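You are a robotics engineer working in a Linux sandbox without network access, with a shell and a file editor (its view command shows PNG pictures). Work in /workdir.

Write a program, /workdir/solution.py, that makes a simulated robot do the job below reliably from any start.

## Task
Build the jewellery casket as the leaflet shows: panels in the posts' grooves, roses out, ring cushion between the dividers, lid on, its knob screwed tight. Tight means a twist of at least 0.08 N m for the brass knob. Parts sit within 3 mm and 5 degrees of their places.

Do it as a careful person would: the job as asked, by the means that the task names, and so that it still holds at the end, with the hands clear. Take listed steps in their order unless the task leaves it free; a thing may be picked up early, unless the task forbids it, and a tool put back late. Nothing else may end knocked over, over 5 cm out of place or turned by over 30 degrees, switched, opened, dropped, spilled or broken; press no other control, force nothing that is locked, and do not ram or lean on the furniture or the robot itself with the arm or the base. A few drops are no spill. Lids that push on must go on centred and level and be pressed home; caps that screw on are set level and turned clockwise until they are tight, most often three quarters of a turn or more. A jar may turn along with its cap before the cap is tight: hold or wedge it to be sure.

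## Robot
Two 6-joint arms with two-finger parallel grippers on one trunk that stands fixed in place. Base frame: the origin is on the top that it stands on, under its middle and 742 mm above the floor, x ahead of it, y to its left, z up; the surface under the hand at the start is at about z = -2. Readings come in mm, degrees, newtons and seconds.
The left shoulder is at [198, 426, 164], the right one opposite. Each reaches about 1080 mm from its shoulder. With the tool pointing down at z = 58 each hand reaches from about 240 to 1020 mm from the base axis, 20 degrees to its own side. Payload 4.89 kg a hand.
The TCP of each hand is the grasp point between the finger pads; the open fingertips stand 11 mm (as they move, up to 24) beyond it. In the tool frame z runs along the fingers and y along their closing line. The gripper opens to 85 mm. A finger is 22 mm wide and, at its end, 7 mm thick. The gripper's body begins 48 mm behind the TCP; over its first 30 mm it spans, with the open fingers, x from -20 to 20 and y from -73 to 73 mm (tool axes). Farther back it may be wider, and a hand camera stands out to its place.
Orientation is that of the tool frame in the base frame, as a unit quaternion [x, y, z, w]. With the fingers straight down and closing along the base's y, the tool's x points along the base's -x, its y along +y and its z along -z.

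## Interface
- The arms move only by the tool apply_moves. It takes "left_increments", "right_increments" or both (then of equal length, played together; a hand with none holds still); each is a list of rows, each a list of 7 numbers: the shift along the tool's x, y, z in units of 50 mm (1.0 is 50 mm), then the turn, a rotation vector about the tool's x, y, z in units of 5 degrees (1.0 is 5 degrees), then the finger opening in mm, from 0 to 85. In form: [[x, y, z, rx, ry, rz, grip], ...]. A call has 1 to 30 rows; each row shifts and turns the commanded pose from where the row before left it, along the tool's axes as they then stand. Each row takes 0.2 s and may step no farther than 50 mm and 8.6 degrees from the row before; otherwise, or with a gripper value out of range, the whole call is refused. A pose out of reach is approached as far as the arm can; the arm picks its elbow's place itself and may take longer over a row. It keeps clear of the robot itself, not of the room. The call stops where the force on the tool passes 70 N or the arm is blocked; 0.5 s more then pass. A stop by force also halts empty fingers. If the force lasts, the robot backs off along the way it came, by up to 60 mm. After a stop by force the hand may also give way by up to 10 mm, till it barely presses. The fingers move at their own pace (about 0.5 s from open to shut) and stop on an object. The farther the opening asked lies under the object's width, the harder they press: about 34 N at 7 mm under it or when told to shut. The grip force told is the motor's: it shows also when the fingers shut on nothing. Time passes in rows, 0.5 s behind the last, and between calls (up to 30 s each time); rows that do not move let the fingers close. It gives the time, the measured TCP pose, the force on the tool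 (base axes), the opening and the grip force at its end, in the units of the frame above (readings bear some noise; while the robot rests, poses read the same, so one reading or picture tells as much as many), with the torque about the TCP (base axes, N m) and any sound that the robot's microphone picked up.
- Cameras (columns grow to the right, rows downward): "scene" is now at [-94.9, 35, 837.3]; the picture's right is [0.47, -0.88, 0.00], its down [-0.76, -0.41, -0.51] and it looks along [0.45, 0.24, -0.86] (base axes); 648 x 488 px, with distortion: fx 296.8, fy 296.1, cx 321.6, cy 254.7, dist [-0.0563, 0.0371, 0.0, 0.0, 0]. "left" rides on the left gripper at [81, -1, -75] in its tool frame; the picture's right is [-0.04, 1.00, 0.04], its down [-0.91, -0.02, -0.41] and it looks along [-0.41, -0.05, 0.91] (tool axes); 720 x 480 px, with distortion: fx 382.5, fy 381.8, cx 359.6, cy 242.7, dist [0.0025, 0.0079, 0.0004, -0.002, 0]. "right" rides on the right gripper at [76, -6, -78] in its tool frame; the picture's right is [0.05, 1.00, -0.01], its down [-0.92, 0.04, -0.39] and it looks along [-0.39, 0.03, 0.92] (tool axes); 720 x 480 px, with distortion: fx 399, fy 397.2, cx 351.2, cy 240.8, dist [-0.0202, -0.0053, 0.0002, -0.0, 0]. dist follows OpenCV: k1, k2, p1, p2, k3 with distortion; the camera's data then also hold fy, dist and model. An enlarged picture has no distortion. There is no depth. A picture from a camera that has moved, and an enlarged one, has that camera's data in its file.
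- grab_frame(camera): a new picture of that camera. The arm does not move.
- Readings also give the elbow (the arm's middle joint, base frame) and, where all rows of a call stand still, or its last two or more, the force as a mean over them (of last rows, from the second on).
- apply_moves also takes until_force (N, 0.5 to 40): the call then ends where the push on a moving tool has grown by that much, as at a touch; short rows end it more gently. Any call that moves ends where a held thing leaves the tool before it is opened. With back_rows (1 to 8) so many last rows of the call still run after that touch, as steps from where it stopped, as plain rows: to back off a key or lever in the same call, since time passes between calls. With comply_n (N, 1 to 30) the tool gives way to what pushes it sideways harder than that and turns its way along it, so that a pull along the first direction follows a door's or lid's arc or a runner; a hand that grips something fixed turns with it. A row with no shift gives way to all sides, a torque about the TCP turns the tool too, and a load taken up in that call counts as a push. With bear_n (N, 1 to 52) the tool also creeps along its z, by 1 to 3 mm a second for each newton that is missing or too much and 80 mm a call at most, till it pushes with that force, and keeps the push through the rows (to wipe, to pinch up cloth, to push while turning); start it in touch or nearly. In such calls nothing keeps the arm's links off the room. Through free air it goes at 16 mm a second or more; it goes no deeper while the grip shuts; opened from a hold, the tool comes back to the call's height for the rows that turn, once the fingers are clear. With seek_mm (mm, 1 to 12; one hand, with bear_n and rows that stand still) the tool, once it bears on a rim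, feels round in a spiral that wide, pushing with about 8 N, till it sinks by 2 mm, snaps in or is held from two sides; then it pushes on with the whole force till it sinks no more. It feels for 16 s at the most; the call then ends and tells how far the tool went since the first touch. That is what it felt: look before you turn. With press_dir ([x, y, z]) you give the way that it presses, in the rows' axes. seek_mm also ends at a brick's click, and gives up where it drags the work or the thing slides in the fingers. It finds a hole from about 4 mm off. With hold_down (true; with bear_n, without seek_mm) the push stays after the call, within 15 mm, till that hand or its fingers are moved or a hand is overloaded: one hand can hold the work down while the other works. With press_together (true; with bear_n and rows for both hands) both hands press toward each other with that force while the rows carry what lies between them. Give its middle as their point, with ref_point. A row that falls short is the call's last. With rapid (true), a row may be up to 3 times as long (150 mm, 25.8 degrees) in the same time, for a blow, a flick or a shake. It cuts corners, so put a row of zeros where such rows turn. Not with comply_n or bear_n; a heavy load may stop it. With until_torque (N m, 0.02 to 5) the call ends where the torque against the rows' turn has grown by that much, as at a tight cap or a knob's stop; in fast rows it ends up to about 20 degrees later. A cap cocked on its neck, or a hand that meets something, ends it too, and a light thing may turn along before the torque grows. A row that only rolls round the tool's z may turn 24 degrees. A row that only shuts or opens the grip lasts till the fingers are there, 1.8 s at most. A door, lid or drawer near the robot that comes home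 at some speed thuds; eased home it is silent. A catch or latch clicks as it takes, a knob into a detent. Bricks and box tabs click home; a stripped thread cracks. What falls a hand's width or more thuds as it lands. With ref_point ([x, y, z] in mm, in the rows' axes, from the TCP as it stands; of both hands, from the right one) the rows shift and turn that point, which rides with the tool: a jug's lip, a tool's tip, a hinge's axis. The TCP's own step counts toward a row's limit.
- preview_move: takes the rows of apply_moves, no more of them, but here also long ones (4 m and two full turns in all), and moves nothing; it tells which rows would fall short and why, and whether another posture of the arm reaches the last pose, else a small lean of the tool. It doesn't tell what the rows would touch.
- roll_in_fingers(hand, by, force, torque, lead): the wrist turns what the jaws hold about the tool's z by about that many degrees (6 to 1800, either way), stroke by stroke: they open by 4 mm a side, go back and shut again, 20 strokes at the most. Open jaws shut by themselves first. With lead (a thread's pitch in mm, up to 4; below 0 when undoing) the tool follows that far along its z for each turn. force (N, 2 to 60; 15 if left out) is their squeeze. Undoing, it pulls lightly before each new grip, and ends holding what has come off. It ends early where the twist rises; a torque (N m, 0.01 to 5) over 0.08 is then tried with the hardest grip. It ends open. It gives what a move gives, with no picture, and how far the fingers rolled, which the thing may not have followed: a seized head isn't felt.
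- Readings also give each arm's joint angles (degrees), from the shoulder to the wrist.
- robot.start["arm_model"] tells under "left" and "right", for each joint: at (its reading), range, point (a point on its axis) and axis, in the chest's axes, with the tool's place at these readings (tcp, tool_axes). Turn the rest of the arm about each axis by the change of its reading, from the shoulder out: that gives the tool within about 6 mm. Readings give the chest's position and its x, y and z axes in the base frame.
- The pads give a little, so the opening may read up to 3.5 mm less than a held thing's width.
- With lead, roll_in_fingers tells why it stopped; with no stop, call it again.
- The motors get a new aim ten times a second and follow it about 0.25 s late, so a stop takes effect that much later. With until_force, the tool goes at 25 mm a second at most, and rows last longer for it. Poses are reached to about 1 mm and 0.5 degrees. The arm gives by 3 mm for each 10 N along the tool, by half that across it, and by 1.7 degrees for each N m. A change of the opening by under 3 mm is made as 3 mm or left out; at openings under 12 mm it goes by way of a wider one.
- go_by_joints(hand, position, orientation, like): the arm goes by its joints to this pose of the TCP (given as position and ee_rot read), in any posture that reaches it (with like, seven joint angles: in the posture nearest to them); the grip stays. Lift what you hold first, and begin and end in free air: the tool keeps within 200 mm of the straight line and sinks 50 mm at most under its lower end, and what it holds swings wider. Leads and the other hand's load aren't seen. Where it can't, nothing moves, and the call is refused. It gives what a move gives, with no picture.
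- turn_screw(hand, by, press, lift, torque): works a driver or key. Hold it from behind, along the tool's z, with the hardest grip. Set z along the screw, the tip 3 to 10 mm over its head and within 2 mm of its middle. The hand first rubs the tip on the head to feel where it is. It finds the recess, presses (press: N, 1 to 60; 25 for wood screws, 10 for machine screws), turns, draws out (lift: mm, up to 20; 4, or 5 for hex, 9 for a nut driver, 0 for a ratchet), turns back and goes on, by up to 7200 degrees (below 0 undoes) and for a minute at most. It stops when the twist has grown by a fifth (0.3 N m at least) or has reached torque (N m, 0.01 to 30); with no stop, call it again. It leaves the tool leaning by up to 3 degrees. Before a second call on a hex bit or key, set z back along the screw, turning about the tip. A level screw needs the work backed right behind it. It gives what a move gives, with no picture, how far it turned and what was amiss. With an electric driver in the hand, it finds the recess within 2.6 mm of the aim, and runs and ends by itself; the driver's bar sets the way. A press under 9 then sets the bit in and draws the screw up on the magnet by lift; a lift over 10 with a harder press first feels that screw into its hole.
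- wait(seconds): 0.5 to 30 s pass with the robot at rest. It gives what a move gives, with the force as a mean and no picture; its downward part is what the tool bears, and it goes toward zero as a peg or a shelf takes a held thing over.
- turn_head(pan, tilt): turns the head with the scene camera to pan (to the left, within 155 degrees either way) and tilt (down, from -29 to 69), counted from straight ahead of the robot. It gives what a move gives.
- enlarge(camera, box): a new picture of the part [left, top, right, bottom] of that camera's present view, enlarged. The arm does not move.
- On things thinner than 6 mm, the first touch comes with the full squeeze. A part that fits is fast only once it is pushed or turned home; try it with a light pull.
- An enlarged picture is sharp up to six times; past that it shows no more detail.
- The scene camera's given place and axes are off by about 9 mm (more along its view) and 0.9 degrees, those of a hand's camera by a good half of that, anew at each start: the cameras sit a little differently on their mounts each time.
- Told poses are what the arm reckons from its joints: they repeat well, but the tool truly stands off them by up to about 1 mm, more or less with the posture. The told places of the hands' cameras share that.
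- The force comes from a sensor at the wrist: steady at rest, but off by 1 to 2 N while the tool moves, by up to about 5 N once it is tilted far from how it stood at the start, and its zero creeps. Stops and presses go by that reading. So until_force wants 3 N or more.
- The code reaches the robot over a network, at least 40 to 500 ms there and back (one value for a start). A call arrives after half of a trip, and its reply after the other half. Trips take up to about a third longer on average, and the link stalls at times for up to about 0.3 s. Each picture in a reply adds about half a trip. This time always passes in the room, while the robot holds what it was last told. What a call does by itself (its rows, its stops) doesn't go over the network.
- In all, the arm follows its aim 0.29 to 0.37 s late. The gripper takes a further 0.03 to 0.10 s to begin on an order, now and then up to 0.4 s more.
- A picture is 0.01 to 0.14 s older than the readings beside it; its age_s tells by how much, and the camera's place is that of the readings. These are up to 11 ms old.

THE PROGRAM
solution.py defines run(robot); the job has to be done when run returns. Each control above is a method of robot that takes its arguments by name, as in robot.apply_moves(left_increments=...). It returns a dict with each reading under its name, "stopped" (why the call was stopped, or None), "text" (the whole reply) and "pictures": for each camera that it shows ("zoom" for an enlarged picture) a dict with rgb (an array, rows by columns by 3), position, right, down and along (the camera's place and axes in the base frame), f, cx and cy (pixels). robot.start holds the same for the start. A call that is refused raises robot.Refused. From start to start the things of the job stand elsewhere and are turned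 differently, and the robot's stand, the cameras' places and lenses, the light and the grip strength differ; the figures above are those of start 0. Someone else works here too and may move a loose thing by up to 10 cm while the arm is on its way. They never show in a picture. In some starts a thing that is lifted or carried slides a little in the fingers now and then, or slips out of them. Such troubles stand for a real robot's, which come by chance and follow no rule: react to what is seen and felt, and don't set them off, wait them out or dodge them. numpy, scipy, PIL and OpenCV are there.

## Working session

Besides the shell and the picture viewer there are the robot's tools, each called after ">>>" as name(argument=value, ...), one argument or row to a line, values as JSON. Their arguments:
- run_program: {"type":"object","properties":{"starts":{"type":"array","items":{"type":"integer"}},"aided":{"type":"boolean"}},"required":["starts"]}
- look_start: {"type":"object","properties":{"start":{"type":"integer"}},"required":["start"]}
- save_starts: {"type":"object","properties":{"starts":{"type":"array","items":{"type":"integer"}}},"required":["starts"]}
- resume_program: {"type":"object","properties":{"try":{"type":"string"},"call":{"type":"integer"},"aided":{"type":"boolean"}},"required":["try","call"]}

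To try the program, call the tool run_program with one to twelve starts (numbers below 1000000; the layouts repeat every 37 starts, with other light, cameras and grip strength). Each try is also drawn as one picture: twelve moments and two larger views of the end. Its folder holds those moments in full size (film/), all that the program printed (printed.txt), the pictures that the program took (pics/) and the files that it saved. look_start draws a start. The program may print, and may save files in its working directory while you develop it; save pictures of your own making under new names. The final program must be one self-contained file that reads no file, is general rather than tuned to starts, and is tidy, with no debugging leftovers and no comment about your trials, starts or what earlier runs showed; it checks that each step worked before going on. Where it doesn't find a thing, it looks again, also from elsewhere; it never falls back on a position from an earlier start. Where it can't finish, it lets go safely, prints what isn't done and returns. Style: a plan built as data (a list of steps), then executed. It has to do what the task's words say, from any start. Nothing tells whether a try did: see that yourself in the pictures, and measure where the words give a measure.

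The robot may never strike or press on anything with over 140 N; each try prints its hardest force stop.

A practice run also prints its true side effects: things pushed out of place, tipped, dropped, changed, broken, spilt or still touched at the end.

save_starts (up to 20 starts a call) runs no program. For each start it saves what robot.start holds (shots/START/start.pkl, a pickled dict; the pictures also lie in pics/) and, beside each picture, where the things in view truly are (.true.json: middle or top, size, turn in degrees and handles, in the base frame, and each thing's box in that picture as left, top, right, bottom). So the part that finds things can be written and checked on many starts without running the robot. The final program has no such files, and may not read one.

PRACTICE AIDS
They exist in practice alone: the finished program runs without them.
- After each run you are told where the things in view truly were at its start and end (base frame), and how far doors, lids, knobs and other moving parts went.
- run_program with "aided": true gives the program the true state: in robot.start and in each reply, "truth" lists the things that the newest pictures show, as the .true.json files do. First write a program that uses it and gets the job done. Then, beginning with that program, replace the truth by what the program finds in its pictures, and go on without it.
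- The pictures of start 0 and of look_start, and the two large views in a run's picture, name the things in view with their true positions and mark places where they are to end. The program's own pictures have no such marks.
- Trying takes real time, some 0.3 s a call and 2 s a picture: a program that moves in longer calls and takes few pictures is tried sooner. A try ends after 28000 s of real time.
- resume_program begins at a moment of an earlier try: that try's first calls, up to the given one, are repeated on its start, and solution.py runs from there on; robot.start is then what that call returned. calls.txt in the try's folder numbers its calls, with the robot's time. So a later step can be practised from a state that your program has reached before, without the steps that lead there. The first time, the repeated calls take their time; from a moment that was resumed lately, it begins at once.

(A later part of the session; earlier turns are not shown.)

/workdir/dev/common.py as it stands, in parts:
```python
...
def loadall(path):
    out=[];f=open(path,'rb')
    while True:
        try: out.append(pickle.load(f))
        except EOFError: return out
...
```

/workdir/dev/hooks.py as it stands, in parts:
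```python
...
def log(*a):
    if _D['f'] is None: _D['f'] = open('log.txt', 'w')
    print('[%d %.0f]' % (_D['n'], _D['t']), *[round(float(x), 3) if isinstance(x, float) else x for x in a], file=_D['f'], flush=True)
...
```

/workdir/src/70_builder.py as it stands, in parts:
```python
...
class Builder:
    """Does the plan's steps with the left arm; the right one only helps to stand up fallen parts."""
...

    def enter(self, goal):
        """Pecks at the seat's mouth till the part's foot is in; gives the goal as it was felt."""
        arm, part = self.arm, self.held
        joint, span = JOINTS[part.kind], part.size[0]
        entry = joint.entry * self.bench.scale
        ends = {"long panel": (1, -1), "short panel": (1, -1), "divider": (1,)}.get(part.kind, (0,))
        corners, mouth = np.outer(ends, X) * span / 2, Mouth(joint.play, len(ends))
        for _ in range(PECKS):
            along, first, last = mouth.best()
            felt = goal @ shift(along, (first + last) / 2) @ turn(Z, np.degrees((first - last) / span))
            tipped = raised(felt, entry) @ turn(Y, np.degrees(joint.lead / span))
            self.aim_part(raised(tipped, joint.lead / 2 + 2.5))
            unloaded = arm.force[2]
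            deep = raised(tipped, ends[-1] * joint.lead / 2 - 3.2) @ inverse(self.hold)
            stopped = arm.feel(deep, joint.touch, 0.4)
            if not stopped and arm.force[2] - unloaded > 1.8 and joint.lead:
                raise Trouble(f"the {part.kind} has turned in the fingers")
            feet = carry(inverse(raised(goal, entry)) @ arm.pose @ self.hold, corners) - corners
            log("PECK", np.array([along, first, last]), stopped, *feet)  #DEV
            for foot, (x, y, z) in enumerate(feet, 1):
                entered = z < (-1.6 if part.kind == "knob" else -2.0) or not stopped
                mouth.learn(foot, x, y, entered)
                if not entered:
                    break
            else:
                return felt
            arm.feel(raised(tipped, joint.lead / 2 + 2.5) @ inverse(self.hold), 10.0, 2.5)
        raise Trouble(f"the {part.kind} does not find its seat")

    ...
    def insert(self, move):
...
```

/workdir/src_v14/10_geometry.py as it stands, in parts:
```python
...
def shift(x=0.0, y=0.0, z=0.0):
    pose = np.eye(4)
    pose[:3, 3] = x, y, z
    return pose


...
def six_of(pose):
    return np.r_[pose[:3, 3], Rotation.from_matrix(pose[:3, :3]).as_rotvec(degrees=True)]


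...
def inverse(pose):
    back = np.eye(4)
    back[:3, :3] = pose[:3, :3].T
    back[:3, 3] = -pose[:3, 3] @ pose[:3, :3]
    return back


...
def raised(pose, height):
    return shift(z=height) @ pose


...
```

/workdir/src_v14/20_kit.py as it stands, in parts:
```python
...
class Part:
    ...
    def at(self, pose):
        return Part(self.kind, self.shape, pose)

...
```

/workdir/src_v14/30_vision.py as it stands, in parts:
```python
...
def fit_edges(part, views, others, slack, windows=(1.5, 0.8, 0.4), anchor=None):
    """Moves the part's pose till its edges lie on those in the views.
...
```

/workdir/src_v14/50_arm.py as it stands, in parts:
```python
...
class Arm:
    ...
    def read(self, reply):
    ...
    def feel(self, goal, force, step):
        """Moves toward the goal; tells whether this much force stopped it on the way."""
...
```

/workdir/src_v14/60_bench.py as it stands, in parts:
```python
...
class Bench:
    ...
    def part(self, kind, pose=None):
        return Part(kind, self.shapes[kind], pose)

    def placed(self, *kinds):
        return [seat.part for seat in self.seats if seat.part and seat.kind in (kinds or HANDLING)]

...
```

```bash
cd /workdir && for r in 030_start212 031_start205 046_start261; do echo == $r; awk '/==== STEP .* knob/{on=1} on' runs/$r/log.txt | cut -c1-170 | sed -n 2,52p; done
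```

```text
== 030_start212
[750 1050] MOVE knob (139.2 149.9 2.2 yaw -129.9 tilt 0.3) pitch 0 cost 1.5 (423.8 266.8 73.9 yaw 14.8 tilt 0.1) True
[756 1058] measure lid 0.90 0.89 [ 0.06 -0.07  0.12  0.05  0.11  0.04] (424.4 266.1 59.5 yaw -134.9 tilt 0.2)
[756 1058] MISS -0.569 -1.193
[756 1058] fitting 0.368 -0.922 0.315 [ 0.31  0.31  0.43  0.43 -0.86 -0.98 -0.98 -0.86]
[764 1066] measure knob 0.70 0.65 [ 0.21  0.21  0.26  0.   -0.01 -3.96] (139.2 149.6 1.7 yaw -133.9 tilt 0.0)
[764 1066] measure knob 0.77 0.77 [ 0.13 -0.12  0.04  0.01  0.01  0.  ] (139.0 149.6 1.7 yaw -133.9 tilt 0.0)
[766 1070] settle 1 0.88 [-0.16 -0.59  0.3   0.02  0.    0.04]
[767 1073] feel 31.5 of 31.7 False 4.0 [-0.3  0.   0.3] [-0.01  0.02 -0.01] [0.1  0.31 0.   0.04]
[768 1075] gripped 22.8 [ 0.2 -0.5  0.1]
[769 1078] feel -17.0 of -16.0 False 5.0 [-0.3 -0.1 -0.7] [0.   0.02 0.01] [-0.2  -0.37  0.11 -0.  ]
[774 1096] feel 15.0 of 18.9 True 3.0 [-0.3  0.1  0.9] [-0.   -0.05 -0.  ] [0.09 0.37 0.   0.26]
[774 1096] gauge 0.355
[777 1098] measure knob 0.83 0.83 [ 0.4   0.38  0.04  0.11  0.13 -0.01] (425.8 261.2 93.1 yaw 14.8 tilt 0.2)
[777 1098] hold [-0.35  0.52  0.51 -0.03  0.17  0.01]
[779 1101] settle 2 0.79 [ 0.11 -0.17  0.27  0.13 -0.07  0.16]
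[780 1104] feel 3.1 of 5.4 True 3.0 [0.1 0.9 0. ] [ 0.03  0.02 -0.01] [0.06 0.46 0.06 0.16]
[780 1104] PECK [0. 0.] [0. 0.] True [ 0.13  0.43 -0.87]
[781 1105] feel -3.2 of -3.4 False 10.0 [ 0.2 -0.1 -0.6] [0.01 0.05 0.01] [ 0.34 -0.44 -0.14 -0.31]
[785 1111] settle 4 0.64 [ 0.07  0.17  0.57 -0.01 -0.28  0.03]
[786 1114] feel 2.9 of 5.1 True 3.0 [-0.3  0.6  0.4] [-0.   -0.04 -0.01] [0.02 0.39 0.33 0.03]
[786 1114] PECK [-0.1 -0.3] [-0.1 -0.3] True [-0.02  0.29 -0.96]
[787 1116] feel -3.6 of -3.5 False 10.0 [ 0.1  0.  -0.9] [ 0.04  0.04 -0.  ] [ 0.57 -0.28  0.11 -0.08]
[797 1131] settle 10 0.97 [ 0.08 -0.39  0.17 -0.09 -0.04  0.03]
[798 1134] feel 2.7 of 5.5 True 3.0 [-0.4 -0.2  0.5] [-0.03 -0.04 -0.  ] [-0.1  -0.24  0.07  0.03]
[798 1134] PECK [ 0.  -0.5] [ 0.  -0.5] True [-0.06 -0.69 -0.37]
[799 1135] feel -2.7 of -2.9 False 10.0 [-0.4  0.2 -0.7] [ 0.03 -0.06 -0.01] [-0.44  0.37  0.07  0.03]
[804 1143] settle 5 1.13 [ 0.18 -0.34 -0.04 -0.09 -0.04  0.16]
[805 1145] feel 2.9 of 5.7 True 3.0 [-0.6  0.1  0.6] [ 0.02 -0.06 -0.  ] [ 0.4  -0.29 -0.04  0.03]
[805 1145] PECK [-0.6  0. ] [-0.6  0. ] True [-1.05 -0.02 -0.36]
[806 1146] feel -2.9 of -2.9 False 10.0 [ 0.1 -0.3  0. ] [-0.02  0.06  0.01] [-0.19  0.59 -0.04  0.03]
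[812 1156] settle 6 1.11 [-0.07  0.23  0.17 -0.19  0.09 -0.08]
[813 1159] feel 3.8 of 5.5 True 3.0 [-0.1 -0.3  0.6] [-0.03  0.02 -0.01] [ 0.22  0.56  0.19 -0.08]
[813 1159] PECK [ 0.6 -0.2] [ 0.6 -0.2] True [ 0.6   0.49 -1.47]
[814 1160] feel -4.7 of -4.0 False 10.0 [-0.3 -0.3 -0.7] [-0.03  0.01 -0.01] [-0.2  -0.67 -0.31 -0.08]
[819 1168] settle 5 0.57 [ 0.11 -0.11 -0.23  0.13 -0.07  0.03]
[820 1172] feel 6.2 of 5.9 False 3.0 [-0.2  0.3  0. ] [-0.03 -0.01 -0.02] [ 0.26  0.06 -0.07  0.03]
[820 1172] PECK [ 0.5 -0.4] [ 0.5 -0.4] False [ 0.3  -0.32 -3.47]
[821 1190] screw [-0.16  0.56  1.1  -0.07 -0.09 79.85] [-0.3 -0.1  0. ] 34.5
[822 1192] opened 34.5 [-0.2 -0.2  0.3]
[831 1200] measure knob 0.80 0.80 [ 0.04 -0.14 -1.09  0.18 -0.02  0.29] (424.6 264.4 76.9 yaw 15.3 tilt 0.1)
[831 1200] INSPECT knob [ 0.16 -2.57  2.97  0.03 -0.01  0.57]
[831 1200] ==== PLAN 12 screw the knob tight
[834 1209] feel 45.7 of 45.2 False 4.0 [-0.5  0.   0.4] [ 0.02 -0.05 -0.01] [ 0.18  0.22 -0.    0.06]
[835 1228] screw [ 0.21  0.19  0.5  -0.34  0.21 79.92] [-0.3  0.2  0.4] 34.5
[837 1250] screw [ 0.15  0.26  0.56 -0.17  0.17 79.65] [-0.5  0.4  0.1] 34.5
[839 1272] screw [ 0.03 -0.09  1.12  0.13  0.03 79.67] [-0.3  0.4 -0.1] 34.5
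[841 1294] screw [-0.27 -0.02  0.28 -0.04  0.17 79.89] [-0.1  0.   0. ] 34.5
[843 1317] screw [-0.04 -0.28  1.24  0.04  0.12 79.89] [-0.3  0.1  0.3] 34.5
[845 1339] screw [ 1.38 -0.02  0.    0.2   0.16 80.01] [-0.4 -0.1  0.2] 34.5
[847 1369] screw [ 0.59  0.03  0.71  0.12  0.02 20.25] [ 0.4  0.  -0.1] 34.0
[848 1371] gripped 22.3 [0.2 0.4 0.2]
== 031_start205
[1246 1448] MOVE knob (71.9 118.0 8.2 yaw -125.7 tilt 0.2) pitch 0 cost 1.4 (376.6 256.8 79.4 yaw -39.9 tilt 0.1) True
[1252 1456] measure lid 0.94 0.93 [-0.42 -0.08 -0.04  0.06 -0.03 -0.03] (378.1 256.6 65.6 yaw 50.5 tilt 0.1)
[1252 1456] MISS -0.946 0.199
[1252 1456] fitting 1.24 0.841 0.395 [1.16 1.16 1.32 1.32 0.92 0.76 0.76 0.92]
[1260 1465] measure knob 0.69 0.69 [ 0.79  0.08  0.24  0.01 -0.01 -0.91] (71.5 117.3 7.7 yaw -126.6 tilt 0.0)
[1260 1465] measure knob 0.76 0.76 [-0.03 -0.23  0.03  0.01  0.02 -0.  ] (71.3 117.5 7.8 yaw -126.6 tilt 0.0)
[1262 1468] settle 1 0.26 [ 0.18  0.05 -0.57 -0.37 -0.45  0.06]
[1263 1472] feel 32.8 of 32.6 False 4.0 [ 0.7 -0.2  0.6] [ 0.06 -0.09 -0.01] [-0.22 -0.55  0.03  0.06]
[1264 1474] gripped 22.1 [0.5 0.1 0.5]
[1265 1477] feel -16.1 of -16.0 False 5.0 [ 0.4 -0.2 -0.5] [ 0.05 -0.06  0.  ] [0.28 0.12 0.   0.  ]
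[1269 1490] feel 15.8 of 20.0 True 3.0 [ 0.9 -0.3  1.4] [ 0.13  0.08 -0.01] [-0.3  -0.52 -0.42 -0.01]
[1269 1490] gauge 0.692
[1272 1492] measure knob 0.75 0.75 [ 0.85 -0.12  0.04  0.1   0.28 -0.  ] (374.8 252.9 97.8 yaw -39.5 tilt 0.0)
[1272 1492] hold [-0.7   0.35  0.52  0.06  0.26  0.  ]
[1273 1494] settle 1 0.85 [ 0.03  0.15  0.06 -0.1   0.03  0.15]
[1274 1497] feel 3.1 of 5.6 True 3.0 [0.4 0.3 1. ] [ 0.09 -0.   -0.02] [-0.18  0.4   0.03  0.15]
[1274 1497] PECK [0. 0. 0.] True [ 0.36  0.32 -0.66]
[1275 1498] feel -3.3 of -3.2 False 10.0 [0.7 0.3 0. ] [ 0.12  0.   -0.  ] [ 0.06  0.06  0.03 -0.42]
[1277 1501] settle 2 0.78 [-0.12  0.11 -0.54  0.4  -0.04  0.15]
[1278 1504] feel 3.5 of 6.2 True 3.0 [ 0.9 -0.2  0.5] [ 0.13  0.08 -0.02] [-0.19 -0.01  0.03  0.15]
[1278 1504] PECK [-0.2 -0.1 -0.1] True [-0.04 -0.14 -0.46]
[1279 1505] feel -2.8 of -3.0 False 10.0 [ 0.5 -0.4 -0.1] [ 0.06  0.08 -0.01] [ 0.94 -0.13  0.03 -0.26]
[1281 1508] settle 2 0.86 [ 0.05 -0.02 -0.34  0.34 -0.14 -0.17]
[1282 1511] feel 3.4 of 6.0 True 3.0 [0.2 0.4 0.6] [ 0.07 -0.03 -0.01] [-0.06  0.27  0.03 -0.17]
[1282 1511] PECK [-0.6  0.2  0.2] True [-0.41  0.47 -0.56]
[1283 1512] feel -2.8 of -3.1 False 10.0 [ 0.6  0.2 -0.7] [ 0.1   0.02 -0.  ] [ 0.02  0.08  0.03 -0.17]
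[1289 1521] settle 6 1.10 [ 0.06  0.22 -0.04 -0.1   0.03 -0.1 ]
[1290 1524] feel 3.7 of 5.7 True 3.0 [ 0.5  0.2 -0.2] [ 0.09  0.01 -0.  ] [-0.11  0.37 -0.14 -0.1 ]
[1290 1524] PECK [ 0.3 -0.6 -0.6] True [ 0.54 -0.55 -1.16]
[1291 1525] feel -3.6 of -3.7 False 10.0 [ 0.8  0.3 -0.6] [ 0.12 -0.01  0.01] [0.1  0.12 0.03 0.41]
[1293 1528] settle 2 0.53 [-0.04  0.24  0.26  0.24 -0.07 -0.17]
[1294 1532] feel 5.4 of 5.4 False 3.0 [0.4 0.3 0.1] [ 0.09 -0.02 -0.01] [-0.33  0.45  0.   -0.1 ]
[1294 1532] PECK [-0.5 -0.5 -0.5] False [ 0.09 -0.14 -3.15]
[1295 1550] screw [-0.75  0.57  0.91  0.02  0.09 80.02] [ 0.5  0.2 -0.1] 33.3
[1296 1551] opened 33.3 [0.2 0.4 0.1]
[1305 1558] measure knob 0.74 0.73 [-0.23 -0.92 -0.89 -0.17 -0.16  0.34] (376.7 256.7 82.8 yaw -39.0 tilt 0.2)
[1305 1558] INSPECT knob [ 0.16 -0.02  3.45  0.06 -0.29  0.83]
[1305 1558] ==== PLAN 12 screw the knob tight
[1308 1569] feel 45.1 of 44.9 False 4.0 [0.6 0.2 1.2] [ 0.03  0.1  -0.01] [-0.29 -0.02 -0.33 -0.01]
[1309 1587] screw [-0.11 -0.09  0.2   0.04 -0.37 80.06] [0.6 0.  0.5] 34.0
[1311 1609] screw [ 0.5  -0.67  0.6  -0.45 -0.11 79.88] [0.9 0.1 1. ] 34.0
[1313 1631] screw [-0.5   0.47  0.52 -0.14  0.24 79.95] [0.7 0.3 0.6] 34.0
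[1315 1653] screw [ 0.11  0.57  0.23 -0.12  0.07 79.95] [1.1 0.2 0.2] 34.0
[1317 1674] screw [-0.05 -0.07  0.84 -0.07  0.37 80.11] [ 0.5 -0.1  0. ] 32.7
[1319 1696] screw [ 0.06  0.02  0.55  0.26  0.04 79.89] [1.  0.2 0.2] 34.0
[1321 1725] screw [ 0.87 -1.05 -0.14  0.17 -0.24  3.78] [1.  0.4 0.5] 33.3
[1322 1727] gripped 22.4 [1.  0.3 0.6]
[1323 1728] twist 1.4 of -40.0 True [0.9 0.3 0.1] [0.01 0.13 0.  ]
[1324 1730] opened 32.0 [0.7 0.2 0. ]
[1333 1737] measure knob 0.65 0.49 [-0.34 -0.59  0.57 -0.11  0.29 -0.8 ] (376.1 256.4 79.3 yaw -39.8 tilt 0.1)
[1333 1737] knob gap 4.074 0.572
== 046_start261
[707 972] MOVE knob (156.5 183.4 8.4 yaw -123.5 tilt 0.5) pitch 0 cost 1.5 (428.0 301.9 79.5 yaw 17.0 tilt 0.0) True
[713 980] measure lid 0.94 0.92 [-0.03  0.09 -0.05 -0.14  0.01 -0.03] (428.1 302.2 65.7 yaw 47.0 tilt 0.2)
[713 980] fitting 0.278 0.322 0.012 [0.28 0.28 0.28 0.28 0.32 0.32 0.32 0.32]
[721 988] measure knob 0.67 0.62 [ 0.29  0.17  0.23 -0.01 -0.03 -8.2 ] (156.5 183.1 8.2 yaw -131.7 tilt 0.0)
[721 988] measure knob 0.80 0.80 [ 0.15 -0.17  0.03  0.    0.01 -0.  ] (156.2 183.1 8.2 yaw -131.7 tilt 0.0)
[723 992] settle 1 0.66 [-0.01  0.46  0.23  0.06 -0.33  0.13]
[724 995] feel 30.7 of 31.8 False 4.0 [-1.1  0.   1.3] [-0.05  0.16 -0.01] [-0.32  0.46  0.32  0.13]
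[725 997] gripped 22.4 [-1.   0.2  0.9]
[726 1000] feel -16.4 of -16.0 False 5.0 [-1.7 -0.4 -0.7] [-0.05  0.26 -0.03] [ 0.03 -0.09  0.    0.  ]
[731 1018] feel 15.1 of 19.1 True 3.0 [-1.2 -0.6  0.7] [-0.08 -0.14 -0.01] [-0.85 -0.44 -0.02 -0.02]
[731 1018] gauge 0.534
[734 1020] measure knob 0.78 0.78 [ 0.4  -0.01  0.05 -0.33  0.5  -0.01] (430.7 297.0 99.0 yaw 17.0 tilt 0.7)
[734 1020] hold [-0.23  0.5   1.55  0.53  0.07  0.01]
[736 1023] settle 2 0.49 [ 0.08 -0.16 -0.05 -0.13 -0.   -0.12]
[737 1027] feel 6.1 of 5.8 False 3.0 [-0.7 -0.1  0.8] [-0.03 -0.13 -0.03] [-0.09 -0.02 -0.02 -0.12]
[737 1027] PECK [0. 0. 0.] False [ 0.08 -0.06 -3.55]
[738 1045] screw [-0.08  0.52  1.31 -0.27 -0.65 80.14] [-1.  -0.4  0.9] 34.0
[739 1046] opened 34.0 [-0.9 -0.5  0.8]
[748 1054] measure knob 0.81 0.80 [ 0.05 -0.36 -0.6   0.04  0.03  0.22] (428.4 301.9 82.8 yaw 17.3 tilt 0.1)
[748 1054] INSPECT knob [ 0.41 -0.09  3.32  0.04  0.01  0.35]
[748 1054] ==== PLAN 12 screw the knob tight
[751 1064] feel 45.9 of 45.5 False 4.0 [-0.3 -0.1  1.5] [-0.03 -0.05 -0.04] [ 0.04 -0.52 -0.11 -0.15]
[752 1083] screw [-0.32  0.49  0.8   0.07  0.35 79.65] [-1.6 -0.1  1. ] 32.8
[754 1105] screw [ 0.11 -0.    0.04 -0.21 -0.02 80.  ] [-0.7  0.1  0. ] 34.0
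[756 1128] screw [-0.04  0.04  0.5  -0.07  0.24 79.84] [-0.8  0.2  0.7] 32.8
[758 1150] screw [ 0.35  0.16  0.11 -0.31 -0.26 80.  ] [-0.7 -0.1  0.6] 32.8
[760 1172] screw [ 1.11  0.09  0.72  0.17 -0.08 79.89] [-0.8 -0.6  0.5] 34.0
[762 1194] screw [-0.16  0.39  0.58  0.04  0.05 80.03] [-1.2 -1.2  0.9] 32.8
[764 1221] screw [-0.06  0.34 -1.36 -0.23  0.22  3.42] [ 0.1 -0.7  1.1] 32.8
[765 1224] gripped 22.0 [-0.1 -0.7  1.4]
[766 1225] twist 1.9 of -40.0 True [-0.9  0.1  0.4] [ 0.   -0.1  -0.04]
[767 1226] opened 32.0 [-0.5 -0.1  0.6]
[776 1234] measure knob 0.80 0.79 [0.48 0.51 0.21 0.1  0.15 1.49] (428.7 302.6 79.1 yaw 18.8 tilt 0.3)
[776 1234] knob gap 3.953 0.213
[776 1234] ==== PLAN 13 take the hand clear
```

>>> run_program(
  starts=[277],
)

```text
start 277: the program ran to its end; ended at 1656 s after 957 calls; force stops 0; side effects: none; picture: runs/050_start277/film.png
truly, at the start (base frame, mm): corner post middle [446.0, 454.0, 33.0], turned -60.0 degrees; corner post middle [384.0, 340.0, 33.0], turned -152.0 degrees; corner post middle [337.0, 327.0, 34.0], turned -136.0 degrees; corner post middle [308.0, 245.0, 33.0], turned 89.0 degrees; long rose panel middle [620.0, 375.0, 28.0], turned 44.0 degrees; long rose panel middle [650.0, 344.0, 28.0], turned -137.0 degrees; short rose panel middle [561.0, 436.0, 28.0], turned -136.0 degrees; short rose panel middle [591.0, 406.0, 28.0], turned -105.0 degrees; divider middle [502.0, 498.0, 20.0], turned -104.0 degrees; divider middle [547.0, 460.0, 20.0], turned 45.0 degrees; ring cushion middle [242.0, 205.0, 19.0], turned -61.0 degrees; casket lid middle [313.0, 85.0, 24.0], turned 52.0 degrees; brass knob middle [168.0, 101.0, 17.0], turned -114.0 degrees; casket leaflet middle [587.0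, 56.0, 129.0], turned -135.0 degrees; casket plinth middle [447.0, 246.0, 16.0], turned -136.0 degrees; blue work board middle [422.0, 273.0, 7.0], turned -136.0 degrees
truly, at the end (base frame, mm): corner post middle [359.0, 232.0, 39.0], turned -45.0 degrees; corner post middle [426.0, 160.0, 39.0], turned 44.0 degrees; short rose panel middle [392.0, 196.0, 44.0], turned -48.0 degrees; casket lid middle [445.0, 247.0, 73.0], turned 41.0 degrees; brass knob middle [445.0, 247.0, 87.0], turned 170.0 degrees; casket plinth middle [447.0, 247.0, 16.0], turned -137.0 degrees; blue work board middle [421.0, 273.0, 7.0], turned -136.0 degrees; casket leaflet middle [587.0, 56.0, 129.0], turned -135.0 degrees
stand the dividers in the lining: the arm stopped: stopped in row 12 (left hand): the held thing left the tool; the commanded pose is now the measured one
The casket is built.
```

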